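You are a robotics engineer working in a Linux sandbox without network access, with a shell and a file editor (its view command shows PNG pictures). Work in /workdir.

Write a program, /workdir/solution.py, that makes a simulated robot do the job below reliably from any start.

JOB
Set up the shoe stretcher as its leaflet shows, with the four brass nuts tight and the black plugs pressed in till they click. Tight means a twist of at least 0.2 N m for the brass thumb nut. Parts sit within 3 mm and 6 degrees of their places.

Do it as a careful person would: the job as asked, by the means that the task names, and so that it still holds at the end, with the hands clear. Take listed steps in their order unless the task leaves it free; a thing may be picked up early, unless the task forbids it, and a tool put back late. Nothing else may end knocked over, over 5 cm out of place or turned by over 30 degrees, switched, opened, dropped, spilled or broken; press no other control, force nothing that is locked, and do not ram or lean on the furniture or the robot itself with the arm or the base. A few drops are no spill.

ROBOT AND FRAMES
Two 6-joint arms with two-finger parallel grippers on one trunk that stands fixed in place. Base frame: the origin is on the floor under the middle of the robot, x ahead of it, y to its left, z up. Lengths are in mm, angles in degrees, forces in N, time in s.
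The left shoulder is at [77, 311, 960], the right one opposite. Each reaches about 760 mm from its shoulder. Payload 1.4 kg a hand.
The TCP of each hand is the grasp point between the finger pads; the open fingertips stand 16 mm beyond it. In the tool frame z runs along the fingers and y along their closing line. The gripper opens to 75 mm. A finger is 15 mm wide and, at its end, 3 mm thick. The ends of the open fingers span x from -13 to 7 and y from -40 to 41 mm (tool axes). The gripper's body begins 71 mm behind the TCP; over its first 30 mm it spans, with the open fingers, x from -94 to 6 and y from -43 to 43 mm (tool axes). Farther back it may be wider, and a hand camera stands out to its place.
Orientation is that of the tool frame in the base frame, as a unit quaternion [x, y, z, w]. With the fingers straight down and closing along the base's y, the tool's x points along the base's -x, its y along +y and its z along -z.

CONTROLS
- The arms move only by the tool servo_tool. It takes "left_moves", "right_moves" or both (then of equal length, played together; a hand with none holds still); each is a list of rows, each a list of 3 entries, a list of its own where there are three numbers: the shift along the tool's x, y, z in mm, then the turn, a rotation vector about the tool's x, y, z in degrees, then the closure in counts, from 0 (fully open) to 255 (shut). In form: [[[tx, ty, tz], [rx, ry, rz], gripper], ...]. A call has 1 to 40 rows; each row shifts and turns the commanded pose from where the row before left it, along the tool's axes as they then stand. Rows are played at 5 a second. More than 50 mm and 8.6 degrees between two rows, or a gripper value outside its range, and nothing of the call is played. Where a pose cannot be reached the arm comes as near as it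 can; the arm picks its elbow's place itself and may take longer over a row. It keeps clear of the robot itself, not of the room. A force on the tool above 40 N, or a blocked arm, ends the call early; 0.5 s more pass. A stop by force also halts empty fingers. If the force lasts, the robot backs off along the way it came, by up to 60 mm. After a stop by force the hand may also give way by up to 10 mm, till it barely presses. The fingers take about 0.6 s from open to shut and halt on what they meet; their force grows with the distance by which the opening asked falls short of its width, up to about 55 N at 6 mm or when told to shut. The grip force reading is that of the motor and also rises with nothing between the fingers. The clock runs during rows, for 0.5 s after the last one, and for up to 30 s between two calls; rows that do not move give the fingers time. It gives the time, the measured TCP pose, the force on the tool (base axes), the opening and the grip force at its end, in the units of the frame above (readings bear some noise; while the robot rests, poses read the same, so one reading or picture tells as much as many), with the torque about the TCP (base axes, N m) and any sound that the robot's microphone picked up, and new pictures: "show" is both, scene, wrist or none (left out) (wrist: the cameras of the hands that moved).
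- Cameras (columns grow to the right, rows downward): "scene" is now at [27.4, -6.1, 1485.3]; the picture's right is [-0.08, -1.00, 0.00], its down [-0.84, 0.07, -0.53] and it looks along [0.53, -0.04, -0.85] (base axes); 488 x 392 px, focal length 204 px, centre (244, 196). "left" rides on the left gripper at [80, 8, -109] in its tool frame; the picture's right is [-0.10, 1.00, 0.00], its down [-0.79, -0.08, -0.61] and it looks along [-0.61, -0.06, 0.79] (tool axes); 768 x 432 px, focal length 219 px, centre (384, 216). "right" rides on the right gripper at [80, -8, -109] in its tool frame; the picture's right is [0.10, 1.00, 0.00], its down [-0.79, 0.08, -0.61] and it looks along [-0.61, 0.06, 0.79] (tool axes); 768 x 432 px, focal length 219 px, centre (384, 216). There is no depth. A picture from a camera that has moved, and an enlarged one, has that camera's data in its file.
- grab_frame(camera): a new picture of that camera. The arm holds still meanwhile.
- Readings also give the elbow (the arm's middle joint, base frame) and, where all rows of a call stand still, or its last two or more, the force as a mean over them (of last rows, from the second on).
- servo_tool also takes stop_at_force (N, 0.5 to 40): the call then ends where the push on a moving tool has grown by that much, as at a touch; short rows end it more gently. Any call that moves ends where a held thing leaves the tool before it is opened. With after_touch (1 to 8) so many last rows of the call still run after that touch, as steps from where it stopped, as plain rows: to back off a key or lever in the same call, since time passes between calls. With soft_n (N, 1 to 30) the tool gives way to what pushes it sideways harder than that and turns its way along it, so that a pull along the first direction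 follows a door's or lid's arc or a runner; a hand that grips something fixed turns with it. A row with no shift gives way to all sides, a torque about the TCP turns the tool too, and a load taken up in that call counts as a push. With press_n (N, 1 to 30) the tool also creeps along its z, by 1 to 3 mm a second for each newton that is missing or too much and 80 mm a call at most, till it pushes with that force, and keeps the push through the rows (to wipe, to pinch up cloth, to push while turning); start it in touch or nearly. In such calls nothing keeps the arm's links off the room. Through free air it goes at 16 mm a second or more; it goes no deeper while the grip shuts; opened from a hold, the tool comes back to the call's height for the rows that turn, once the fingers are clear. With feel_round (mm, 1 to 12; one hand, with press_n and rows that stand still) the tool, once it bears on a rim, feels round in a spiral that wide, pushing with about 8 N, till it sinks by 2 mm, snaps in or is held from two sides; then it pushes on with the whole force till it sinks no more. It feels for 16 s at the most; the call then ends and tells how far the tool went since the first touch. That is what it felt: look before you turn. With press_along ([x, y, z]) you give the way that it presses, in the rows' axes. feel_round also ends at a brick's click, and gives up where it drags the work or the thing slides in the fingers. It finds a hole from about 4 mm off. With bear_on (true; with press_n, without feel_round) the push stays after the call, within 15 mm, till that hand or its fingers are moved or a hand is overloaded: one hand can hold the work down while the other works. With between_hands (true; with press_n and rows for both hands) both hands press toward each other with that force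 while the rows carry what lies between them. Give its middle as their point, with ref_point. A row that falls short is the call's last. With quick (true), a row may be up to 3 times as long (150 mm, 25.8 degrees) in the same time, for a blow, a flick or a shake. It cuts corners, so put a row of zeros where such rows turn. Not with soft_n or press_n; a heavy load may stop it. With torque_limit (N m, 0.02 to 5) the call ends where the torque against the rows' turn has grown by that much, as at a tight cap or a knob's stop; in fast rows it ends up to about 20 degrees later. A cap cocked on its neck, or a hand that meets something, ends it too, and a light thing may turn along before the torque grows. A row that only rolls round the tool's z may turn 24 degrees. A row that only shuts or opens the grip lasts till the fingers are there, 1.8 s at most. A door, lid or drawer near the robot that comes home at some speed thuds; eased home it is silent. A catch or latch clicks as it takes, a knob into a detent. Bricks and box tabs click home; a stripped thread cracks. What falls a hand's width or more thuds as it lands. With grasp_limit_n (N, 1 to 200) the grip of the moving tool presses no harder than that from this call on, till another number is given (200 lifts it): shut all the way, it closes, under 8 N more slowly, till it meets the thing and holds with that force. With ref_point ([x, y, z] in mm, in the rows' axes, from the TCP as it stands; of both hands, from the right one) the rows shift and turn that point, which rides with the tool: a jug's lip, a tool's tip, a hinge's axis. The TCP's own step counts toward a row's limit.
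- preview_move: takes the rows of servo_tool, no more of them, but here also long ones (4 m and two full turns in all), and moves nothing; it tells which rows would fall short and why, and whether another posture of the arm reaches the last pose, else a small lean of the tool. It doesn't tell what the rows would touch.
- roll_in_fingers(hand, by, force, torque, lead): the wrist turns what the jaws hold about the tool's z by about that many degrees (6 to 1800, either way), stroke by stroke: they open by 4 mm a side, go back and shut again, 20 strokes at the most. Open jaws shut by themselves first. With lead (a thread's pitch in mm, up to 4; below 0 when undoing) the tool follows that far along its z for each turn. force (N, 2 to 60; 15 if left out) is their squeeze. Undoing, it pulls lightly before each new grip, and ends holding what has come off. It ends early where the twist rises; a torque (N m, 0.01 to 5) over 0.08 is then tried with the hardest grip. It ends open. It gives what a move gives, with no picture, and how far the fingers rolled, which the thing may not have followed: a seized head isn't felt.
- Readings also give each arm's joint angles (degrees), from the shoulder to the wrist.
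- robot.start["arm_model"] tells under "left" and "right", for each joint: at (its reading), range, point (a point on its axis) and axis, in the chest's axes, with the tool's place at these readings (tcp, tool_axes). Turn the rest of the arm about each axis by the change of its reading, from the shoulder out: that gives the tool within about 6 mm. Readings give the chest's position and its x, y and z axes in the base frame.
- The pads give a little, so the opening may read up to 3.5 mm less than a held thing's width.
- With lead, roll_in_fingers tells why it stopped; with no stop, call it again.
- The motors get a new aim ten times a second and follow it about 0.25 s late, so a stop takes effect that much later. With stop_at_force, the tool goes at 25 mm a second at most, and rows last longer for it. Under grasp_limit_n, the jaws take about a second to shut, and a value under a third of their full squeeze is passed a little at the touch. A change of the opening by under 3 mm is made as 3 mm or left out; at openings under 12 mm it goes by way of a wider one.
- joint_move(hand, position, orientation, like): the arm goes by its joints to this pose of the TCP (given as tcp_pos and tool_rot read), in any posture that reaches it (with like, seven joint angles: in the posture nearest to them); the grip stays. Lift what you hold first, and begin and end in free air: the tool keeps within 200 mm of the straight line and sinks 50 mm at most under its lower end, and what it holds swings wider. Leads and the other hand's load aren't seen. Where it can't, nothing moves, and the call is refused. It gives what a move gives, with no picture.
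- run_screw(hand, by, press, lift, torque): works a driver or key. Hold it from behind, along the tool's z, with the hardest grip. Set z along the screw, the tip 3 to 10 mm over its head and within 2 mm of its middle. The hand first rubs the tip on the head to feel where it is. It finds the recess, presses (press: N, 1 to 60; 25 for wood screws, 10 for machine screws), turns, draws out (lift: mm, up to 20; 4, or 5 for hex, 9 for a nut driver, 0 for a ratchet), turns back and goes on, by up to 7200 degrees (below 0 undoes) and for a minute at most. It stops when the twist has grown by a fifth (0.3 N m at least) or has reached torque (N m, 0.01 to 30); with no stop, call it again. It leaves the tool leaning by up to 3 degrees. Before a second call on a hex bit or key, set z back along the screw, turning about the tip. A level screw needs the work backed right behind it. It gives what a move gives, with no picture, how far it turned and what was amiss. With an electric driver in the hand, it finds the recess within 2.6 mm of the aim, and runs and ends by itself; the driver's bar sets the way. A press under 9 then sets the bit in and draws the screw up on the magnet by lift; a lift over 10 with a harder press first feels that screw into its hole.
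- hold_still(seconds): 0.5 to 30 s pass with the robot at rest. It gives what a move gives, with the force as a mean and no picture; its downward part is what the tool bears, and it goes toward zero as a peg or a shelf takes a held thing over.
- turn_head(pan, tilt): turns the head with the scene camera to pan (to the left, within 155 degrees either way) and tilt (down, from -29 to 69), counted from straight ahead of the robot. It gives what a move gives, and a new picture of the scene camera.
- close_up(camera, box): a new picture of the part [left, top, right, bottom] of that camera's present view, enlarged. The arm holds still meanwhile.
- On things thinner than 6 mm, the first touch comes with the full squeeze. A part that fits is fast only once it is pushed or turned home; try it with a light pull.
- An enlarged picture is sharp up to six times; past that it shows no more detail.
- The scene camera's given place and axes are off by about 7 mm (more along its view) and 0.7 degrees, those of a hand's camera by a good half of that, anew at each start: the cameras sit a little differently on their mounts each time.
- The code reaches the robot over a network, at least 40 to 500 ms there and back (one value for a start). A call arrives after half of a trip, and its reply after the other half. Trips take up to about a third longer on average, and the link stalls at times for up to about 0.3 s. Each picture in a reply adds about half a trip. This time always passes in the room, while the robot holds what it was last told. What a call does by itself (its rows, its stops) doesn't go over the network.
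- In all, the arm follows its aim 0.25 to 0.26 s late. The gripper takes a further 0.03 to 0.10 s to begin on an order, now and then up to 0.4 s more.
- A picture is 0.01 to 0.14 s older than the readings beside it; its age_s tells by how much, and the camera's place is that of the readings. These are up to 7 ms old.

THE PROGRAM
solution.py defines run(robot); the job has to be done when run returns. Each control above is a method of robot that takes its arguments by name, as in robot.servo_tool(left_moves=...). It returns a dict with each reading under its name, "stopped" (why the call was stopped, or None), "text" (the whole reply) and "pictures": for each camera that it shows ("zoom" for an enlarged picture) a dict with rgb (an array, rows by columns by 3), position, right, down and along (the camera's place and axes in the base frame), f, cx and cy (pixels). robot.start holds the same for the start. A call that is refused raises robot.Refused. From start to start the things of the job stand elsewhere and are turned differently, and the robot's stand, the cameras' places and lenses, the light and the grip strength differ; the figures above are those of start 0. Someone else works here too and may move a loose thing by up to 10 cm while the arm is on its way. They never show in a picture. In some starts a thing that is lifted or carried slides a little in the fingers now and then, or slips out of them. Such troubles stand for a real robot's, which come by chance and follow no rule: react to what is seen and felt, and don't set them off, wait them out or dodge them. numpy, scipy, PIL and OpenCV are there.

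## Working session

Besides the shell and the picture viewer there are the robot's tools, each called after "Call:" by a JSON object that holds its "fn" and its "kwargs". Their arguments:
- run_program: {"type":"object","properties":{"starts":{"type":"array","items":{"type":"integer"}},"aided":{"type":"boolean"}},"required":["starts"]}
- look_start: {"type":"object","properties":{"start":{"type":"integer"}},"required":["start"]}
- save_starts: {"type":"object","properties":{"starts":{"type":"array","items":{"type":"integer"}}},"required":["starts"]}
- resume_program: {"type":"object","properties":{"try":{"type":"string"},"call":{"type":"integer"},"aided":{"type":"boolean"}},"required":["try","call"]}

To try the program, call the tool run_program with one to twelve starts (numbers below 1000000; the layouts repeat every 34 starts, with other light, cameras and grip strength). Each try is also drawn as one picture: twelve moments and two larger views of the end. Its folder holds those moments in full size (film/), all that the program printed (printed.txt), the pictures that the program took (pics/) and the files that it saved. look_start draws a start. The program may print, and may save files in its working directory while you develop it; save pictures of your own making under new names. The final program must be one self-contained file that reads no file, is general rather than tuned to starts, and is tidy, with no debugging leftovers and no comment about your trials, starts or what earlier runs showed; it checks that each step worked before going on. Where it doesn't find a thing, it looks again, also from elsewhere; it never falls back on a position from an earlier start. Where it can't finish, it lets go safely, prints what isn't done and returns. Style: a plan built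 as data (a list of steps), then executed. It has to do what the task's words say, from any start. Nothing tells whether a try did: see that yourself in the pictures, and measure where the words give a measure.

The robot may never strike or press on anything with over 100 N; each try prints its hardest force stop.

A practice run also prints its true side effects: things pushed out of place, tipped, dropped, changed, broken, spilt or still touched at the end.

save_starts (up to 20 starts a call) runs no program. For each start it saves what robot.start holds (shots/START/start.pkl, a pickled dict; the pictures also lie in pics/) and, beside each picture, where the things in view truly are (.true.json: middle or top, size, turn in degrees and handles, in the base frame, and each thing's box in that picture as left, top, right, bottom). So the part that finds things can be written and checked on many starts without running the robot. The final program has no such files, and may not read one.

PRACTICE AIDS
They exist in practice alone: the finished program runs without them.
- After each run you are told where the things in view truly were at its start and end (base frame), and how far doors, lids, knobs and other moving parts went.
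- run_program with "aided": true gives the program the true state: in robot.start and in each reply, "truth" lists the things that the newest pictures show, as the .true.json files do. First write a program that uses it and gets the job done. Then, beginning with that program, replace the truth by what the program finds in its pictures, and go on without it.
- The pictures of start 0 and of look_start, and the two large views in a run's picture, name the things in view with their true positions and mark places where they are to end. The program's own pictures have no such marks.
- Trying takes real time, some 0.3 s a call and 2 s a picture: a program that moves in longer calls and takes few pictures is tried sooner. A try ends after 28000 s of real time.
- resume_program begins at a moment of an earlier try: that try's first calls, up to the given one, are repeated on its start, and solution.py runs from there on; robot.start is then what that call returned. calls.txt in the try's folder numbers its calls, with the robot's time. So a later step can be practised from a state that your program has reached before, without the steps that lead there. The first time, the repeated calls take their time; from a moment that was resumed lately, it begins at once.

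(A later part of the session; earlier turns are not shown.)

```bash
cd /workdir; cat src/c_vision.py src/d_arm.py
```

```text
# ---------------------------------------------------------------- vision


class View:
    """A picture with its lens, white-balanced."""

    def __init__(self, picture, white=None):
        raw = np.asarray(picture["rgb"])
        self.f, self.centre = picture["f"], np.array([picture["cx"], picture["cy"]]) - .5
        self.size = np.array(raw.shape[1::-1])
        self.white = white_of(raw) if white is None else white
        self.rgb = cv2.GaussianBlur(raw.astype(np.float32), (0, 0), .7) / np.float32(self.white)
        u, _, v = np.linalg.svd(np.array([picture["right"], picture["down"], picture["along"]]).T)
        self.given = frame(u @ v, picture["position"])

    def pixels(self, points):
        return self.f * points[..., :2] / np.maximum(points[..., 2:], 1e-3) + self.centre

    def shows(self, points, margin=4):
        pixels = self.pixels(points)
        return (points[..., 2] > 10) & (pixels > margin).all(-1) & (pixels < self.size - 1 - margin).all(-1)

    def sample(self, pixels):
        pixels = pixels.astype(np.float32)
        return cv2.remap(self.rgb, pixels[..., 0], pixels[..., 1], cv2.INTER_LINEAR, borderMode=cv2.BORDER_REPLICATE)


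def white_of(rgb):
    colours = cv2.blur(rgb, (3, 3))[::3, ::3].reshape(-1, 3).astype(float)
    colours = colours[colours.max(1) < 250]
    colours = colours[colours.min(1) >= np.percentile(colours.min(1), 85)]
    return np.median(colours / colours.mean(1, keepdims=True), 0)


def tones(rgb):
    """Hue, saturation and brightness."""
    total = rgb.sum(-1) + 12
    a, b = (rgb[..., 0] - rgb[..., 1]) / total, (rgb[..., 1] - rgb[..., 2]) / total
    return np.degrees(np.arctan2(b, a)), np.hypot(a, b), total / 3 - 4


HUES = {"red": (-45, -25, 12, 22, .04, .11), "wood": (24, 36, 62, 70, .04, .10),
        "brown": (4, 12, 34, 46, .03, .08), "brass": (45, 60, 95, 110, .15, .25),
        "blue": (-165, -150, -105, -90, .06, .16)}


def likeness(stuff, rgb):
    hue, saturation, brightness = tones(rgb)
    if stuff in HUES:
        a, b, c, d, pale, full = HUES[stuff]
        return np.minimum(ramp(hue, a, b), ramp(hue, d, c)) * ramp(saturation, pale, full)
    if stuff == "steel":
        return ramp(saturation, .17, .06)
    return -1.6 * np.log(brightness + 8)


def find_edges(view, stuff, pixels, normals, reach):
    """How far along its normal each point has an edge with stuff on the inner side, and how clearly."""
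    w = 3
    steps = np.arange(-reach - w, reach + w + 1.)
    rgb = view.sample(pixels[:, None] + steps[:, None] * normals[:, None])
    change = np.linalg.norm(rgb[:, w + 1:1 - w] - rgb[:, w - 1:-w - 1], axis=-1)
    contrast = change / (rgb[:, w:-w].mean(-1) + 30)
    if stuff == "grey":
        clear = ramp(contrast, 0, .3)
    elif stuff == "brass":
        clear = 1.2 * np.sqrt(contrast)
    else:
        sums = np.cumsum(np.pad(likeness(stuff, rgb), ((0, 0), (1, 0))), 1)
        k = np.arange(w, len(steps) - w)
        clear = np.minimum((sums[:, k] - sums[:, k - w] - sums[:, k + w + 1] + sums[:, k + 1]) / w, 1)
    steps, rows = steps[w:-w], np.arange(len(pixels))
    k = (clear * (1 - .4 * (steps / reach) ** 2)).argmax(1)
    strength = ramp(clear[rows, k], .2, .6)
    k = np.clip((change * (np.abs(steps - steps[k][:, None]) <= 1)).argmax(1), 1, len(steps) - 2)
    a, b, c = change[rows, k - 1], change[rows, k], change[rows, k + 1]
    return steps[k] + np.clip(.5 * (a - c) / np.minimum(a - 2 * b + c, -1e-3), -.6, .6), strength


def visible_edges(view, shape, pose, cover):
    """The shape's outline and hole rims that the view should show, by stuff; cover: (shape, pose) in the way."""
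    eye = inv(pose)[:3, 3]
    groups = [(solid.stuff, solid.outline(eye)) for solid in shape.solids]
    groups += [("hole", rim) for rim in shape.rims if unit(eye - rim[0][0])[2] > .25]
    stuffs = np.concatenate([np.full(len(group[0]), stuff, "U5") for stuff, group in groups])
    owner = np.concatenate([np.full(len(group[0]), i) for i, (_, group) in enumerate(groups)])
    points, along, out, length = (np.concatenate(column) for column in zip(*(group for _, group in groups)))
    keep = view.shows(at(pose, points))
    keep &= (stuffs != "steel") | (out[:, 2] > -.5)
    for i, solid in enumerate(shape.solids if len(shape.solids) > 1 else ()):
        test = keep & (owner != i) & (stuffs != "hole")
        keep[test] = ~solid.hides(eye, points[test], .4)
        if solid.stuff == "black":
            keep[test & keep] = ~solid.hides(eye, eye + 2 * (points[test & keep] - eye), .4)
    for other, other_pose in cover:
        into = inv(other_pose) @ pose
        for solid in other.solids:
            keep[keep] = ~solid.hides(at(into, eye), at(into, points[keep]), 1.)
    return stuffs[keep], points[keep], along[keep], out[keep], length[keep]


class Fit:
    """A pose of a shape in a camera: what the picture tells of it, and how much of the outline bears it out."""

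    def __init__(self, pose, told=np.zeros((6, 6)), share=0., length=0., holes=0.):
        self.pose, self.told, self.share, self.length, self.holes = pose, told, share, length, holes


def track(view, shape, guess, doubt, cover=(), widths=(6, 3, 1.5, 1)):
    """Fits the shape's pose in the camera to the picture's edges, searching within widths (mm) in turn."""
    pose, prior, fit = guess, np.linalg.inv(doubt), Fit(guess)
    for width in widths:
        stuffs, points, along, out, length = visible_edges(view, shape, pose, cover)
        if len(points) < 6:
            return Fit(pose)
        seen = at(pose, points)
        normals = np.cross(seen, along @ pose[:3, :3].T)
        normals = unit(normals[:, :2] * np.sign((normals * (out @ pose[:3, :3].T)).sum(1))[:, None])
        pixels, scale = view.pixels(seen), view.f / seen[:, 2]
        strength = np.zeros(len(points))
        for stuff in np.unique(stuffs):
            k = stuffs == stuff
            reach = min(width, 4 if stuff == "hole" else 8 if stuff == "steel" else width) * np.median(scale[k])
            cue = "brass" if shape is SHAPES["nut"] else stuff
            offset, strength[k] = find_edges(view, cue, pixels[k], normals[k], int(np.clip(reach, 2, 60)))
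            pixels[k] += offset[:, None] * normals[k]
        strength *= (stuffs != "steel") | (width <= 8)
        length = length * np.linalg.norm(np.cross(unit(seen), along @ pose[:3, :3].T), axis=1)
        noise = np.hypot(.35, scale * max(.2, width / 5))
        weight = strength * length / np.where(stuffs == "red", 12, np.where(np.isin(stuffs, ("hole", "steel")), 3, 6))
        for _ in range(4):
            seen = at(pose, points)
            miss = ((pixels - view.pixels(seen)) * normals).sum(1)
            pull = np.c_[normals, -(normals * seen[:, :2]).sum(1) / seen[:, 2]] * view.f / seen[:, 2:] @ pose[:3, :3]
            slope = np.c_[pull, np.radians(np.cross(points, pull))]
            trust = weight / noise ** 2 / (1 + (miss / noise / 2) ** 2) ** 2
            told = slope.T @ (trust[:, None] * slope)
            pose = pose @ twist(np.linalg.solve(told + prior, slope.T @ (trust * miss) - prior @ untwist(inv(guess) @ pose)))
        agree = length * (strength > .3) * (np.abs(miss) < .6 + np.where(stuffs == "brass", .9, .5) * scale)
        rims = np.isin(stuffs, ("hole", "steel"))
        fit = Fit(pose, told, agree.sum() / length.sum(), agree.sum(), agree[rims].sum() / max(length[rims].sum(), 1))
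    return fit


# ---------------------------------------------------------------- the arms

SIDES = {"left": -1, "right": 1}
LOWEST = np.array([-148, -88, 29, -88, 2, -118.])
HIGHEST = np.array([173, 118, 175, 88, 178, 118.])
PARKED = np.array([-60, -10, 105, 75, 90, 0.])
UPPER_ARM, FOREARM, ELBOW_OFFSET, WRIST, TCP = 264., 245., 60., 74., (44., 0., 166.4)
STIFFNESS = np.radians([80, 80, 80, 10, 10, 10])
MASSES = ((1, (0, 0, 130), 1.4), (2, (-50, 0, 125), 1.), (3, (0, 0, 50), .45), (4, (0, 0, 30), .4),
          (5, (0, 0, 70), .7))


class Trouble(Exception):
    """Something did not go as planned."""


def links(sign, q):
    """The frames of the six links and of the tool, in the robot's base frame."""
    steps = (shift(60, -300 * sign, 960) @ turn("z", sign * q[..., 0]), shift(x=20) @ turn("y", q[..., 1]),
             shift(z=UPPER_ARM) @ turn("y", q[..., 2]), shift(-ELBOW_OFFSET, 0, FOREARM) @ turn("y", q[..., 3]),
             shift(z=WRIST) @ turn("x", sign * (q[..., 4] - 90)), turn("z", sign * q[..., 5]), shift(*TCP))
    frames = [steps[0]]
    for step in steps[1:]:
        frames.append(frames[-1] @ step)
    return frames


def angles(sign, tool):
    """The joint angles for a tool pose in the robot's base frame; NaN beyond reach."""
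    wrist = (tool @ shift(*np.negative(TCP)))[..., :3, 3] - (60, -300 * sign, 960)
    swing = np.degrees(np.arctan2(wrist[..., 1], wrist[..., 0]))
    local = turn("z", -swing) @ tool
    aside = -np.degrees(np.arcsin(np.clip(local[..., 1, 2], -1, 1)))
    pitch = np.arctan2(local[..., 0, 2], local[..., 2, 2]) % (2 * np.pi)
    out = np.hypot(wrist[..., 0], wrist[..., 1]) - 20 - WRIST * np.sin(pitch)
    up = wrist[..., 2] - WRIST * np.cos(pitch)
    fore = np.hypot(FOREARM, ELBOW_OFFSET)
    cosine = (out ** 2 + up ** 2 - UPPER_ARM ** 2 - fore ** 2) / (2 * UPPER_ARM * fore)
    bend = np.arccos(np.where(np.abs(cosine) <= 1, cosine, np.nan))
    shoulder = np.degrees(np.arctan2(out, up) - np.arctan2(fore * np.sin(bend), UPPER_ARM + fore * np.cos(bend)))
    elbow = np.degrees(bend + np.arctan2(ELBOW_OFFSET, FOREARM))
    roll = heading(turn("x", -aside) @ turn("y", -np.degrees(pitch)) @ local)
    return np.stack([sign * swing, shoulder, elbow, np.degrees(pitch) - shoulder - elbow, 90 + sign * aside,
                     sign * roll], -1)


def joint_axes(sign, frames):
    return [factor * link[..., :3, k] for link, k, factor in zip(frames, (2, 1, 1, 1, 0, 2), (sign, 1, 1, 1, sign, sign))]


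def gravity(sign, q):
    """The torque (N m) of the arm's weight on each joint."""
    frames = links(sign, q)
    axes, torque = joint_axes(sign, frames), np.zeros(q.shape)
    for k, centre, mass in MASSES:
        place = (frames[k] @ np.append(centre, 1))[..., :3]
        for j in range(1, k + 1):
            arm = place - frames[j][..., :3, 3]
            torque[..., j] += mass * 9.81e-3 * (arm[..., 0] * axes[j][..., 1] - arm[..., 1] * axes[j][..., 0])
    return torque


def within(q, margin=3.):
    return ((q > LOWEST + margin) & (q < HIGHEST - margin)).all(-1)


def hand_pose(yaw, tilt):
    """Fingers down and closing across the heading yaw, leaning by tilt so that they point along it."""
    return turn("z", yaw) @ turn("y", 180 - np.asarray(tilt, float))


class Calibration:
    """Where a hand and its camera truly are for given joint readings, learnt from views of the plate.

    The unknowns: each joint's offset, sag under load and play, the camera's mount, and the arm's base."""

    USUAL = np.r_[np.zeros(6), 0, .06, .06, .45, .45, 0, -.15, -.08, -.02, -.07, -.12, -.08, np.zeros(12)]
    DOUBT = spread(1, 1.5, 1.5, 2.5, 2.5, 2.5, .001, .05, .05, .25, .25, .001, *[.05] * 6,
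                   3, 3, 3, .4, .4, .4, 9, 9, 9, .6, .6, 1)
    WOBBLE = spread(.45, .45, .45, .1, .1, .1)

    def __init__(self, sign, base):
        self.sign, self.base = sign, base
        self.mount = frame(np.array([[.0998 * sign, -.7882, -.6073], [.995, .0791 * sign, .0609 * sign],
                                     [0, -.6103, .7922]]), (80, -7.8 * sign, -109.4))
        self.mount = twist(untwist(self.mount))
        self.values, self.doubt = self.USUAL.copy(), self.DOUBT.copy()
        self.views, self.finger_views = [], []

    def tool(self, q, play, load=None, values=None):
        v = self.values if values is None else values
        load = gravity(self.sign, q) if load is None else load
        true = q + v[..., :6] + v[..., 6:12] * load + v[..., 12:18] * play
        return twist(v[..., 24:30]) @ self.base @ links(self.sign, true)[6]

    def robot(self):
        return twist(self.values[24:30]) @ self.base

    def frames(self, q):
        true = q + self.values[:6] + self.values[6:12] * gravity(self.sign, q)
        return [self.robot() @ link for link in links(self.sign, true)]

    def camera(self, values=None):
        return self.mount @ twist((self.values if values is None else values)[..., 18:24])

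    def joints(self, tool, play=0.):
        v = self.values
        true = angles(self.sign, inv(self.robot()) @ tool)
        return true - v[:6] - v[6:12] * gravity(self.sign, true - v[:6]) - v[12:18] * play

    def varied(self):
        return self.values + np.vstack([np.zeros(30), .01 * np.eye(30)])

    def camera_doubt(self, q, play):
        """The covariance of the camera's pose, in its own frame."""
        cameras = self.tool(q, play, values=self.varied()) @ self.camera(self.varied())
        slope = untwist(inv(cameras[0]) @ cameras[1:]).T / .01
        return slope @ self.doubt @ slope.T + carried(self.WOBBLE, self.mount)

    def learn(self, q, play, fit):
        """Takes in a fit of the plate."""
        wobble = carried(self.WOBBLE, self.mount @ fit.pose)
        told = np.linalg.inv(np.linalg.inv(fit.told + 1e-6 * np.eye(6)) + wobble)
        self.views.append((q, play.copy(), gravity(self.sign, q), fit.pose, np.linalg.cholesky(told).T))
        self.solve()

    def learn_fingers(self, fit):
        """Takes in a fit of the hand's own fingertips."""
        told = np.linalg.inv(np.linalg.inv(fit.told + 1e-6 * np.eye(6)) + spread(.3, .2, .3, .3, .3, .3))
        self.finger_views.append((fit.pose, np.linalg.cholesky(told).T))
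        self.solve()

    def solve(self):
        prior = np.linalg.inv(self.DOUBT)
        for _ in range(3):
            varied, misses = self.varied()[:, None], []
            if self.views:
                q, play, load, pose, root = (np.array(column) for column in zip(*self.views))
                miss = untwist(self.tool(q, play, load, varied) @ self.camera(varied) @ pose)
                misses.append((root @ miss[..., None])[..., 0])
            if self.finger_views:
                pose, root = (np.array(column) for column in zip(*self.finger_views))
                misses.append((root @ untwist(self.camera(varied) @ pose)[..., None])[..., 0])
            miss = np.concatenate(misses, 1)
            slope = ((miss[1:] - miss[0]) / .01).reshape(30, -1).T
            trust = np.repeat(1 / (1 + (miss[0] ** 2).sum(1) / 30), 6)
            self.doubt = np.linalg.inv(prior + slope.T @ (trust[:, None] * slope))
            self.values = self.values - self.doubt @ (slope.T @ (trust * miss[0].ravel()) + prior @ (self.values - self.USUAL))


def lag(sign, q, way):
    """How far a joint's command must lead it to move it that way against its friction."""
    load = gravity(sign, q)
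    return way * (np.array([.28, .6, .8, 1.1, 1., .78]) + (0, .11, 0, .1, .1, 0) * np.abs(load)) - (0, .03, 0, 0, 0, 0) * load


class Arm:
    """One arm: its readings, its commanded pose, and moves that allow for its friction."""

    def __init__(self, link, name):
        self.link, self.name, self.sign = link, name, SIDES[name]
        self.q, self.play, self.grip, self.white = None, np.zeros(6), 0, None
        self.calibration, self.bias, self.misses = Calibration(self.sign, np.eye(4)), np.zeros(3), 0

    def read(self, reply):
        self.measured = frame(Rotation.from_quat(reply[self.name + "_tool_rot"]).as_matrix(), reply[self.name + "_tcp_pos"])
        coarse = np.delete(np.array(reply[self.name + "_joint angles"], float), 2)
        tools = links(self.sign, coarse + np.vstack([np.zeros(6), .01 * np.eye(6)]))[6]
        scale = 1 / np.array([.1, .1, .1, .035, .035, .035])
        slope = (untwist(inv(tools[0]) @ tools[1:]) * scale).T / .01
        miss = untwist(inv(tools[0]) @ self.measured) * scale
        q = coarse + np.linalg.solve(slope.T @ slope + np.eye(6) / .03 ** 2, slope.T @ miss)
        if self.q is None:
            self.command = self.measured
        else:
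            self.play = np.clip(self.play + (q - self.q) / .12, -1, 1)
        self.q, self.gap = q, reply[self.name + "_finger_gap"]
        self.force = np.array(reply.get(self.name + "_mean force", reply[self.name + "_force"]))
        self.torque = np.array(reply[self.name + "_ft_torque"])

    def tool(self):
        return self.calibration.tool(self.q, self.play)

    def camera(self):
        return self.tool() @ self.calibration.camera()

    def shoulder(self):
        return self.calibration.frames(self.q)[0][:3, 3]

    def correct(self, miss):
        """Learns by how much the hand misses its aims at the place where it is."""
        self.misses += 1
        self.bias = np.clip(self.bias + np.clip(miss, -4, 4) * max(1 / (self.misses + .8), .3), -7, 7)

    def send(self, commands, grip=None, rest=2, **options):
        """Plays commanded joint angles, one row each; the reason if the robot stopped."""
        if not np.isfinite(commands).all():
            raise Trouble("the place is out of reach")
        self.grip = self.grip if grip is None else grip
        poses = list(links(self.sign, np.array(commands))[6]) if len(commands) else []
        rows = []
        for pose in poses:
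            step = untwist(inv(self.command) @ pose)
            n = int(max(np.linalg.norm(step[:3]) / 45, np.linalg.norm(step[3:]) / 8)) + 1
            for k in range(n, 0, -1):
                step = untwist(inv(self.command) @ pose) / k
                rows.append([step[:3].tolist(), step[3:].tolist(), self.grip])
                self.command = self.command @ twist(step)
        rows += [[[0, 0, 0], [0, 0, 0], self.grip]] * rest
        for first in range(0, len(rows), 40):
            reply = self.link.call("servo_tool", **{self.name + "_moves": rows[first:first + 40]}, **options)
            if reply["stopped"] or any("out of reach" in key for key in reply):
                for arm in self.link.arms.values():
                    arm.relax()
                if reply["stopped"] or first + 40 < len(poses):
                    return reply["stopped"] or "the arm fell short"
        return None

    def relax(self):
        """Makes the pose where the hand stands the commanded one."""
        self.command = self.measured
        try:
            self.link.call("joint_move", hand=self.name, position=self.command[:3, 3].tolist(),
                           orientation=Rotation.from_matrix(self.command[:3, :3]).as_quat().tolist())
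        except self.link.robot.Refused:
            pass

    def yielding(self, q, point, force, torque=(0, 0, 0)):
        """How far the commands must lead the soft joints for the hand to exert this wrench at a world point."""
        frames, robot = links(self.sign, q), inv(self.calibration.base)
        point, force, torque = at(robot, point), robot[:3, :3] @ force, robot[:3, :3] @ torque
        return np.stack([(axis * (np.cross(point - link[..., :3, 3], force) / 1000 + torque)).sum(-1)
                         for link, axis in zip(frames, joint_axes(self.sign, frames))], -1) / STIFFNESS

    def lead(self, path):
        """The commands that take the joints along a path of joint angles."""
        where, way, ways = self.q.copy(), np.zeros(6), []
        for q in path:
            moves = np.abs(q - where) > (.04, .04, .05, .1, .1, .2)
            way = np.where(moves, np.sign(q - where), way)
            where = np.where(moves, q, where)
            ways.append(way)
        return path + lag(self.sign, path, np.array(ways))

    def swing_path(self, start, end, step=30.):
        tools = links(self.sign, start + np.linspace(0, 1, 9)[:, None] * (end - start))[6]
        moves = untwist(inv(tools[:-1]) @ tools[1:])
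        length = np.maximum(np.linalg.norm(moves[:, :3], axis=1), 5 * np.linalg.norm(moves[:, 3:], axis=1)).sum()
        return start + np.linspace(0, 1, int(length / step) + 2)[1:, None] * (end - start)

    def line_path(self, start, end, step):
        move = untwist(inv(start) @ end)
        n = int(max(np.linalg.norm(move[:3]), 3 * np.linalg.norm(move[3:])) / step) + 1
        poses = start @ twist(np.linspace(0, 1, n + 1)[:, None] * move)
        path = self.calibration.joints(poses)
        return self.calibration.joints(poses[1:], np.clip(self.play + (path[1:] - path[0]) / .12, -1, 1))

    def swing(self, q, **options):
        return self.send(self.lead(self.swing_path(self.q, q)), **options)

    def line(self, end, step=8., **options):
        return self.send(self.lead(self.line_path(self.tool(), end, step)), **options)

    def set_grip(self, gap, **options):
        return self.send([], int(round(np.clip(255 * (1 - gap / 75), 0, 255))), **{"rest": 4} | options)

    def look(self, points=None):
        """A picture of the hand's camera, enlarged to the given world points."""
        if points is None:
            return View(self.link.call("grab_frame", camera=self.name)["pictures"][self.name], self.white)
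        return self.link.zoom(self.name, at(inv(self.camera()), points), self.white)


class Link:
    """The robot, with every reply passed on to the arms."""

    def __init__(self, robot):
        self.robot, self.heard = robot, []
        self.lenses = {name: View(picture, np.ones(3)) for name, picture in robot.start["pictures"].items()}
        self.arms = {name: Arm(self, name) for name in SIDES}
        for arm in self.arms.values():
            arm.read(robot.start)

    def call(self, control, **arguments):
        reply = getattr(self.robot, control)(**arguments)
        self.heard += [reply["heard"]] if "heard" in reply else []
        if "left_tcp_pos" in reply:
            for arm in self.arms.values():
                arm.read(reply)
        return reply

    def zoom(self, camera, points, white):
        """A picture enlarged to points given in the camera's frame."""
        lens = self.lenses[camera]
        pixels = np.clip(lens.pixels(points), 0, lens.size)
        half = lens.size * np.clip((np.ptp(pixels, axis=0) / lens.size).max(), 1 / 6, 1) / 2
        middle = np.clip((pixels.min(0) + pixels.max(0)) / 2, half, lens.size - half)
        corners = [int(round(v)) for v in (*(middle - half), *(middle + half))]
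        return View(self.call("close_up", camera=camera, box=corners)["pictures"]["zoom"], white)

    def overview(self, points):
        """One large picture of the head's camera, joined from enlargements, that shows the points (base frame)."""
        picture = self.call("grab_frame", camera="scene")["pictures"]["scene"]
        lens, zoom = View(picture), 5
        pixels = np.clip(lens.pixels(at(inv(lens.given), points)), 0, lens.size)
        tile = lens.size // zoom
        count = np.minimum(np.ceil(np.ptp(pixels, axis=0) / (tile - 1)), zoom).astype(int)
        size = count * (tile - 1) + 1
        corner = np.clip((pixels.min(0) + pixels.max(0) - size) / 2, 0, lens.size - size).astype(int)
        whole = dict(picture, rgb=np.zeros((*(size[::-1] * zoom), 3), np.uint8), f=lens.f * zoom,
                     cx=(picture["cx"] - corner[0]) * zoom, cy=(picture["cy"] - corner[1]) * zoom)
        for place in np.ndindex(*count):
            first = corner + place * (tile - 1)
            part = self.call("close_up", camera="scene", box=[*first.tolist(), *(first + tile).tolist()])["pictures"]["zoom"]
            k = whole["f"] / part["f"]
            move = [[k, 0, whole["cx"] - .5 - k * (part["cx"] - .5)], [0, k, whole["cy"] - .5 - k * (part["cy"] - .5)]]
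            same = picture["rgb"][first[1]:first[1] + tile[1], first[0]:first[0] + tile[0]]
            cv2.warpAffine(cv2.convertScaleAbs(part["rgb"], alpha=same.mean() / part["rgb"].mean()), np.array(move),
                           whole["rgb"].shape[1::-1], whole["rgb"], cv2.INTER_LINEAR, cv2.BORDER_TRANSPARENT)
        return whole
```

```bash
cd /workdir; cat src/e_search.py src/f_room.py
```

```text
# ---------------------------------------------------------------- finding the parts

RESTING = {kind: shift(-shape.centre[0], -shape.centre[1]) for kind, shape in SHAPES.items()}
RESTING["plug"] = shift(z=9) @ turn("y", -90) @ shift(z=-4)
STOCK = {kind: 1 if "toe" in kind else 4 if kind in ("plug", "nut") else 2 for kind in SHAPES}
CELL, SURE = 2., 1.32
SEARCHED = (-260, -520), (310, 520)


def resting(kind, x, y, yaw):
    """The pose of a loose part with its middle at x, y; a plug lies with its stem along yaw."""
    return shift(x, y, TABLE) @ turn("z", yaw) @ RESTING[kind]


def spot(kind, pose):
    """The x, y and yaw of a loose part."""
    flat = pose @ inv(RESTING[kind])
    return flat[0, 3], flat[1, 3], heading(flat)


def tipped(angle):
    """The pose of a plug that leans on its dome, in the frame of one that lies flat at that place."""
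    pose = turn("y", -90 - angle) @ shift(z=-4)
    return inv(RESTING["plug"]) @ shift(z=-at(pose, SHAPES["plug"].points)[:, 2].min()) @ pose


def disc(radius):
    n = 2 * int(round(radius / CELL)) + 1
    return cv2.getStructuringElement(cv2.MORPH_ELLIPSE, (n, n))


def polygon(shape, corners):
    mask = np.zeros(shape, np.uint8)
    hull = cv2.convexHull(np.round(16 * corners[:, 1::-1]).astype(np.int32))
    return cv2.fillConvexPoly(mask, hull, 1, shift=4)


class Plan:
    """A view redrawn on a level plane of the world; rows run along x and columns along y."""

    def __init__(self, view, camera, low, high, z, cover=()):
        self.low, self.z, self.eye = np.array(low, float), z, camera[:3, 3]
        x, y = np.meshgrid(*(np.arange(a, b, CELL) for a, b in zip(low, high)), indexing="ij")
        self.points = np.stack([x, y, z + 0 * x], -1)
        seen = at(inv(camera), self.points.reshape(-1, 3)).reshape(self.points.shape)
        self.rgb, self.valid = view.sample(view.pixels(seen)), view.shows(seen, 1)
        for shape, pose in cover:
            for solid in shape.solids:
                self.valid[self.valid] = ~solid.hides(inv(pose)[:3, 3], at(inv(pose), seen[self.valid]), 1.)
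        self.light = np.where(self.valid, np.log(self.rgb.min(-1) + 8), 0).astype(np.float32)
        ground = cv2.morphologyEx(cv2.medianBlur(self.light, 3), cv2.MORPH_CLOSE, np.ones((31, 31), np.uint8))
        self.ground = cv2.blur(cv2.morphologyEx(ground, cv2.MORPH_OPEN, np.ones((21, 21), np.uint8)), (9, 9))
        self.colourless = ramp(tones(self.rgb)[1], .11, .05)

    def cells(self, points):
        """Where world points appear in the plan."""
        ray = points - self.eye
        return (self.eye[:2] + ray[..., :2] * (self.z - self.eye[2]) / np.minimum(ray[..., 2:], -1) - self.low) / CELL

    def likeness(self, stuff):
        if stuff == "black":
            return ramp(np.log(self.rgb.max(-1) + 8) - self.ground, -.5, -1.) * self.colourless
        if stuff == "grey":
            return ramp(np.abs(self.light - self.ground), .06, .2) * self.colourless
        return likeness(stuff, self.rgb)

    def pits(self):
        light = np.log(self.rgb.sum(-1) + 24)
        return ramp(cv2.morphologyEx(light, cv2.MORPH_BLACKHAT, disc(8)), .25, .8) * self.valid


def suggest(view, camera, kind, low, high, cover):
    """Rough poses with their middles between low and high where the view looks like this kind of part."""
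    shape = SHAPES[kind]
    stuff, reach = shape.solids[0].stuff, shape.radius + 30
    top = TABLE + (9 if kind == "plug" else shape.points[:, 2].max())
    plan = Plan(view, camera, np.subtract(low, reach), np.add(high, reach), top, cover)
    like, pits = plan.likeness(stuff) * plan.valid, plan.pits().astype(np.float32)
    like = np.where(plan.valid, like, .3).astype(np.float32)
    if stuff == "grey":
        seeds = cv2.dilate(np.uint8((pits > .5) & (cv2.blur(plan.colourless, (11, 11)) > .8)), disc(18))
    else:
        seeds = cv2.morphologyEx(np.uint8(like > .5), cv2.MORPH_OPEN, disc(4))
        if stuff == "black":
            seeds &= 1 - cv2.dilate(cv2.erode(seeds, disc(22)), disc(26))
        seeds = cv2.dilate(seeds, disc(6))
    half, found = int(reach / CELL), []
    seeds[:half], seeds[-half:], seeds[:, :half], seeds[:, -half:] = 0, 0, 0, 0
    for rows, columns in ndimage.find_objects(ndimage.label(seeds)[0]):
        around = slice(rows.start - half, rows.stop + half), slice(columns.start - half, columns.stop + half)
        middle = plan.points[rows, columns].mean((0, 1))
        yaws = np.arange(0, 360, 360 if kind == "nut" else 5 if "toe" in kind else 10)
        scores = []
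        for yaw in yaws:
            pose = resting(kind, *middle[:2], yaw)
            origin, size = plan.cells(middle) - half, (2 * half + 1,) * 2
            pieces = [polygon(size, plan.cells(at(pose, solid.points)) - origin) for solid in shape.solids]
            body = np.max(pieces, 0)
            holes = sum((polygon(size, plan.cells(at(pose, rim[0] - rim[2])) - origin) for rim in shape.rims), 0 * body)
            ring = cv2.dilate(body, disc(6)) - cv2.dilate(body, disc(2))
            weights = (body > holes) / body.sum() - .7 * ring / ring.sum()
            score = cv2.matchTemplate(like[around], weights.astype(np.float32), cv2.TM_CCORR)
            if shape.rims:
                weights = holes / holes.sum() - 3 * (body > cv2.dilate(holes, disc(2))) / body.sum()
                score += (.9 if stuff == "grey" else .3) * cv2.matchTemplate(pits[around], weights.astype(np.float32), cv2.TM_CCORR)
            scores.append(score * seeds[rows, columns])
        scores = np.array(scores)
        peaks = scores == ndimage.maximum_filter(scores, (7, 9, 9), mode=("wrap", "nearest", "nearest"))
        peaks = np.argwhere(peaks & (scores > max(.5, scores.max() - .3)))
        for k, i, j in sorted(peaks, key=lambda peak: -scores[tuple(peak)])[:8]:
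            found.append((scores[k, i, j], resting(kind, *plan.points[rows, columns][i, j, :2], yaws[k])))
    return found


def settle(view, camera, kind, flat, cover, widths=(5, 3, 1.5, 1), tip=np.eye(4)):
    """Fits a part that rests on the table to the view; gives its flat pose in the world and the fit."""
    doubt = carried(spread(5, 5, .5, .4, .4, .01 if kind == "nut" else 10), RESTING[kind] @ tip)
    fit = track(view, SHAPES[kind], inv(camera) @ flat @ tip, doubt, cover, widths)
    return resting(kind, *spot(kind, camera @ fit.pose @ inv(tip))), fit


class Part:
    def __init__(self, kind, pose, merit=1.):
        self.kind, self.pose, self.merit = kind, pose, merit
        self.tip, self.fitted = np.eye(4), False

    @property
    def shape(self):
        return SHAPES[self.kind]

    def middle(self):
        return at(self.pose, self.shape.centre)

    def overlaps(self, other):
        return any((solid.planes @ np.append(at(inv(a.pose), b.middle()), 1)).max() < 5
                   for a, b in ((self, other), (other, self)) for solid in a.shape.solids)


def find_parts(view, camera, kinds, low, high, cover=()):
    """The parts of these kinds that the view shows, the surest first."""
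    found = []
    for kind in kinds:
        for score, pose in suggest(view, camera, kind, low, high, cover):
            pose, fit = settle(view, camera, kind, pose, cover)
            rims = fit.holes if SHAPES[kind].rims else fit.share
            found.append(Part(kind, pose, fit.share + .5 * rims + .5 * min(score, 1)))
    kept = []
    for part in sorted(found, key=lambda part: -part.merit):
        if not any(part.overlaps(other) for other in kept):
            kept.append(part)
    return kept


def find_plate(view, height=757.):
    """The pose of the base plate in the head's camera, or None."""
    plan = Plan(view, view.given, (150, -500), (850, 500), height)
    red = cv2.morphologyEx(np.uint8(plan.valid * plan.likeness("red") > .5), cv2.MORPH_OPEN, disc(10))
    labels, count = ndimage.label(red)
    if not count:
        return None
    cells = plan.points[labels == np.bincount(labels.ravel())[1:].argmax() + 1][:, :2]
    (x, y), _, angle = cv2.minAreaRect(cells.astype(np.float32))
    guess = inv(view.given) @ shift(x, y, height) @ turn("z", (angle + 45) % 90 - 45)
    fit = track(view, PLATE, guess, spread(15, 15, 15, .7, .7, 3), (), (14, 9, 6, 3, 1.5, 1))
    return fit.pose if fit.share > .5 else None


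# ---------------------------------------------------------------- the room

AREA = (-400, -620), (460, 640)
# The slab that the robot's trunk stands on, in the robot's base frame.
SLAB_FRONT, SLAB_TOP = 162., 858.
SLAB = Shape([Solid(box((-200, SLAB_FRONT + 2), (-430, 430), (797, SLAB_TOP + 2)), step=100)])


def find_slab(view, camera, robot):
    """Corrects the robot's pose in the world by the slab's front edge, where that stands out against the table."""
    xs, ys = np.arange(-24, 24.5, .5), np.arange(-420, 421, 20.)
    points = at(inv(camera) @ robot, box(SLAB_FRONT + xs, ys, (SLAB_TOP,))).reshape(len(xs), len(ys), 3)
    light = np.log(view.sample(view.pixels(points)).sum(-1) + 20)
    steps = light[2:] - light[:-2]
    clear = steps.max(0) > .35
    if clear.mean() < .5:
        return robot @ shift(6)
    slope, offset = stats.theilslopes(xs[1:-1][steps.argmax(0)][clear], ys[clear], method="joint")[:2]
    return robot @ shift(offset) @ turn("z", -np.degrees(slope))


def survey_table(view, camera, known):
    """Where the table is, and how tall the unknown things on it can be at most."""
    plan = Plan(view, camera, *AREA, TABLE, [(SLAB, inv(view.given) @ shift(24))])
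    smooth = cv2.GaussianBlur(np.log(plan.rgb + 8), (0, 0), .6)
    rough = cv2.morphologyEx(smooth, cv2.MORPH_GRADIENT, disc(2)).max(-1)
    plain = plan.valid & (rough < .035 + 2 * np.percentile(rough[plan.valid], 25)) & (plan.colourless > .5)
    own = np.max([polygon(plain.shape, plan.cells(at(pose, solid.points)))
                  for shape, pose in known for solid in shape.solids], 0)
    own = cv2.dilate(own, disc(10)) > 0
    labels = ndimage.label(cv2.morphologyEx(np.uint8(plain | own), cv2.MORPH_OPEN, disc(12)) > own)[0]
    touches = np.bincount(labels[cv2.dilate(np.uint8(own), disc(4)) > 0], minlength=labels.max() + 1)
    touches[0] = 0
    table = polygon(plain.shape, np.argwhere((touches > .12 * touches.sum())[labels]))
    strange = 1 - cv2.dilate(np.uint8((touches > 10)[labels] | own), disc(2))
    standing = cv2.morphologyEx(strange * plan.valid, cv2.MORPH_OPEN, disc(4)) & cv2.erode(table, disc(10))
    heights, eye = np.full(plain.shape, TABLE, np.float32), ((plan.eye[:2] - plan.low) / CELL)[::-1]
    for z in np.arange(TABLE + 6, 250, 6):
        heights[standing > 0] = z
        k = (plan.eye[2] - TABLE) / (plan.eye[2] - z)
        standing &= cv2.warpAffine(strange, np.c_[k * np.eye(2), (1 - k) * eye], plain.shape[::-1],
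                                   flags=cv2.INTER_NEAREST | cv2.WARP_INVERSE_MAP, borderValue=1)
    return table > 0, heights


class Relief:
    """The heights of everything on the table, widened by each of several margins."""

    MARGINS = np.array([0, 1, 2, 3, 4, 6, 8, 11, 15])

    def __init__(self, clutter, things):
        self.heights = cv2.resize(np.int16(10 * clutter), None, fx=CELL, fy=CELL, interpolation=cv2.INTER_NEAREST)
        for shape, pose in things:
            for solid in shape.solids:
                points = at(pose, solid.points)
                cells = points[:, :2] - AREA[0]
                low = np.clip(cells.min(0) - 1, 0, self.heights.shape).astype(int)
                patch = self.heights[low[0]:int(max(cells[:, 0].max(), 0)) + 2, low[1]:int(max(cells[:, 1].max(), 0)) + 2]
                if patch.size:
                    np.maximum(patch, int(10 * points[:, 2].max()), out=patch, where=polygon(patch.shape, cells - low) > 0)
        layer, layers = self.heights, []
        for margin in range(self.MARGINS[-1] + 1):
            layers += [layer] * (margin in self.MARGINS)
            layer = cv2.dilate(layer, cv2.getStructuringElement((cv2.MORPH_CROSS, cv2.MORPH_RECT)[margin % 2], (3, 3)))
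        self.layers = np.stack(layers, -1).reshape(-1, len(layers))

    def cells(self, points):
        i, j = np.moveaxis(np.clip(points[..., :2] - AREA[0] + .5, 0, np.subtract(self.heights.shape, 1)).astype(int), -1, 0)
        return i * self.heights.shape[1] + j

    def room(self, points, need, slack):
        """How many margins each set of points keeps, passing above things by need plus slack times the margin."""
        cells, spare = self.cells(points), 10 * (points[..., 2] - need)
        slack = 10 * np.broadcast_to(slack, spare.shape)
        close = np.nonzero(self.layers[cells, -1] + slack * self.MARGINS[-1] > spare)
        kept = np.full(spare.shape, len(self.MARGINS))
        kept[close] = (self.layers[cells[close]] + slack[close][:, None] * self.MARGINS <= spare[close][:, None]).sum(1)
        return kept.min(-1)


def ball(radius, centre, n=30):
    z, around = np.linspace(-1, 1, n), np.arange(n) * 2.4
    return centre + radius * np.c_[np.sqrt(1 - z * z) * np.cos(around), np.sqrt(1 - z * z) * np.sin(around), z]


FINGER = np.vstack([np.vstack([piece, Solid(piece, step=step).samples]) for piece, step in zip(finger(1, 0), (5, 12, 16))])
FINGER = FINGER[np.unique(np.round(FINGER / 2.5), axis=0, return_index=True)[1]]
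FINGER = FINGER[FINGER[:, 2] > -57]


def finger_points(gaps):
    return np.concatenate([(FINGER + np.multiply.outer(gaps, (0, .5, 0))[..., None, :]) * (1, side, 1) for side in (1, -1)], -2)


def body_points(arm, frames):
    """Points on the palm, the camera, the wrist and the forearm."""
    camera = arm.calibration.mount @ shift(z=-11)
    hand = [box(np.linspace(-94, 6.5, 8), np.linspace(-42, 42, 7), (-56,)), box((-94, 6.5), np.linspace(-42, 42, 7), (-86,)),
            at(camera, box(*[(-13, 0, 13)] * 3)), np.linspace((10, 0, -114), camera[:3, 3] - (15, 0, 0), 6),
            lathe([(30, -110), (30, -140)], -44, n=8), ball(42, (-44, 0, -166))]
    return np.concatenate([at(frames[6], np.vstack(hand)), at(frames[3], box((-90, -55), (-32, 0, 32), (35, 75, 115))),
                           at(frames[2], lathe([(42, z) for z in (130, 190, 245, 275)], -ELBOW_OFFSET, n=8))], -2)


def slab_room(arm, q, gap):
    """How many margins the hand keeps from the slab by the readings alone, which is what the robot goes by."""
    frames = links(arm.sign, q)
    points = np.concatenate([body_points(arm, frames), at(frames[6], finger_points(gap))], -2)
    distance = np.maximum(points[..., 0] - SLAB_FRONT, points[..., 2] - SLAB_TOP).min(-1)
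    return np.searchsorted(Relief.MARGINS, distance - 1)


class Room:
    """What is known of the table and the things on it; robot is the pose of the robot's base frame."""

    def __init__(self, robot, arms):
        self.robot, self.arms = robot, arms
        self.table = self.clutter = None
        self.parts, self.lost, self.denied = [], [], []

    def loose(self, kind):
        return [part for part in self.parts if part.kind == kind and not part.fitted]

    def fitted(self, kind, seat):
        return min((part for part in self.parts if part.kind == kind and part.fitted),
                   key=lambda part: np.linalg.norm(part.pose[:3, 3] - seat[:3, 3]))

    def lose(self, part):
        """Forgets where a part is, and keeps the hands over the place where it may be."""
        self.parts.remove(part)
        self.denied.append(part.middle())
        self.lost.append((Shape([Solid(lathe([(150, TABLE), (150, TABLE + 36)]), step=100)]), shift(*part.middle()[:2])))

    def things(self, without=None):
        return [(FITTINGS, np.eye(4))] + [(part.shape, part.pose) for part in self.parts if part is not without]

    def relief(self, without=None, more=()):
        return Relief(self.clutter, [*self.things(without), *self.lost, *more, (SLAB, self.robot), (PLATE, np.eye(4))])

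    def inside(self, points):
        """How far points lie inside the table's edge."""
        cells = np.clip((points[..., :2] - AREA[0]) / CELL, 0, np.subtract(self.table.shape, 1)).astype(int)
        depth = ndimage.distance_transform_edt(self.table) - ndimage.distance_transform_edt(~self.table)
        return CELL * depth[cells[..., 0], cells[..., 1]]

    def free_spots(self, relief, radius, count=30):
        """Places on the table with this much space round them, the most spacious first."""
        free = self.table & (relief.heights[::int(CELL), ::int(CELL)] <= 10 * TABLE)
        space, spots = CELL * ndimage.distance_transform_edt(free), []
        x, y = np.meshgrid(*(np.arange(a, b, CELL) for a, b in zip(*AREA)), indexing="ij")
        shoulders = [arm.shoulder() for arm in self.arms]
        space *= np.min([np.hypot(x - sx, y - sy) for sx, sy, _ in shoulders], 0) < 560
        while len(spots) < count and space.max() > radius:
            k = np.unravel_index(space.argmax(), space.shape)
            spots.append((x[k], y[k]))
            space[np.hypot(x - x[k], y - y[k]) < 45] = 0
        return spots

    def stops(self, relief, kind):
        """Poses in which a part could be laid down."""
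        spots = self.free_spots(relief, 14 + min(SHAPES[kind].radius, 34), 8 if kind == "nut" else 30)
        stops = np.array([resting(kind, x, y, yaw) for x, y in spots
                          for yaw in range(0, 360, 360 if kind == "nut" else 20)]).reshape(-1, 4, 4)
        return stops[relief.room(at(stops, SURFACES[kind]), -.5, 0) >= 7]
```

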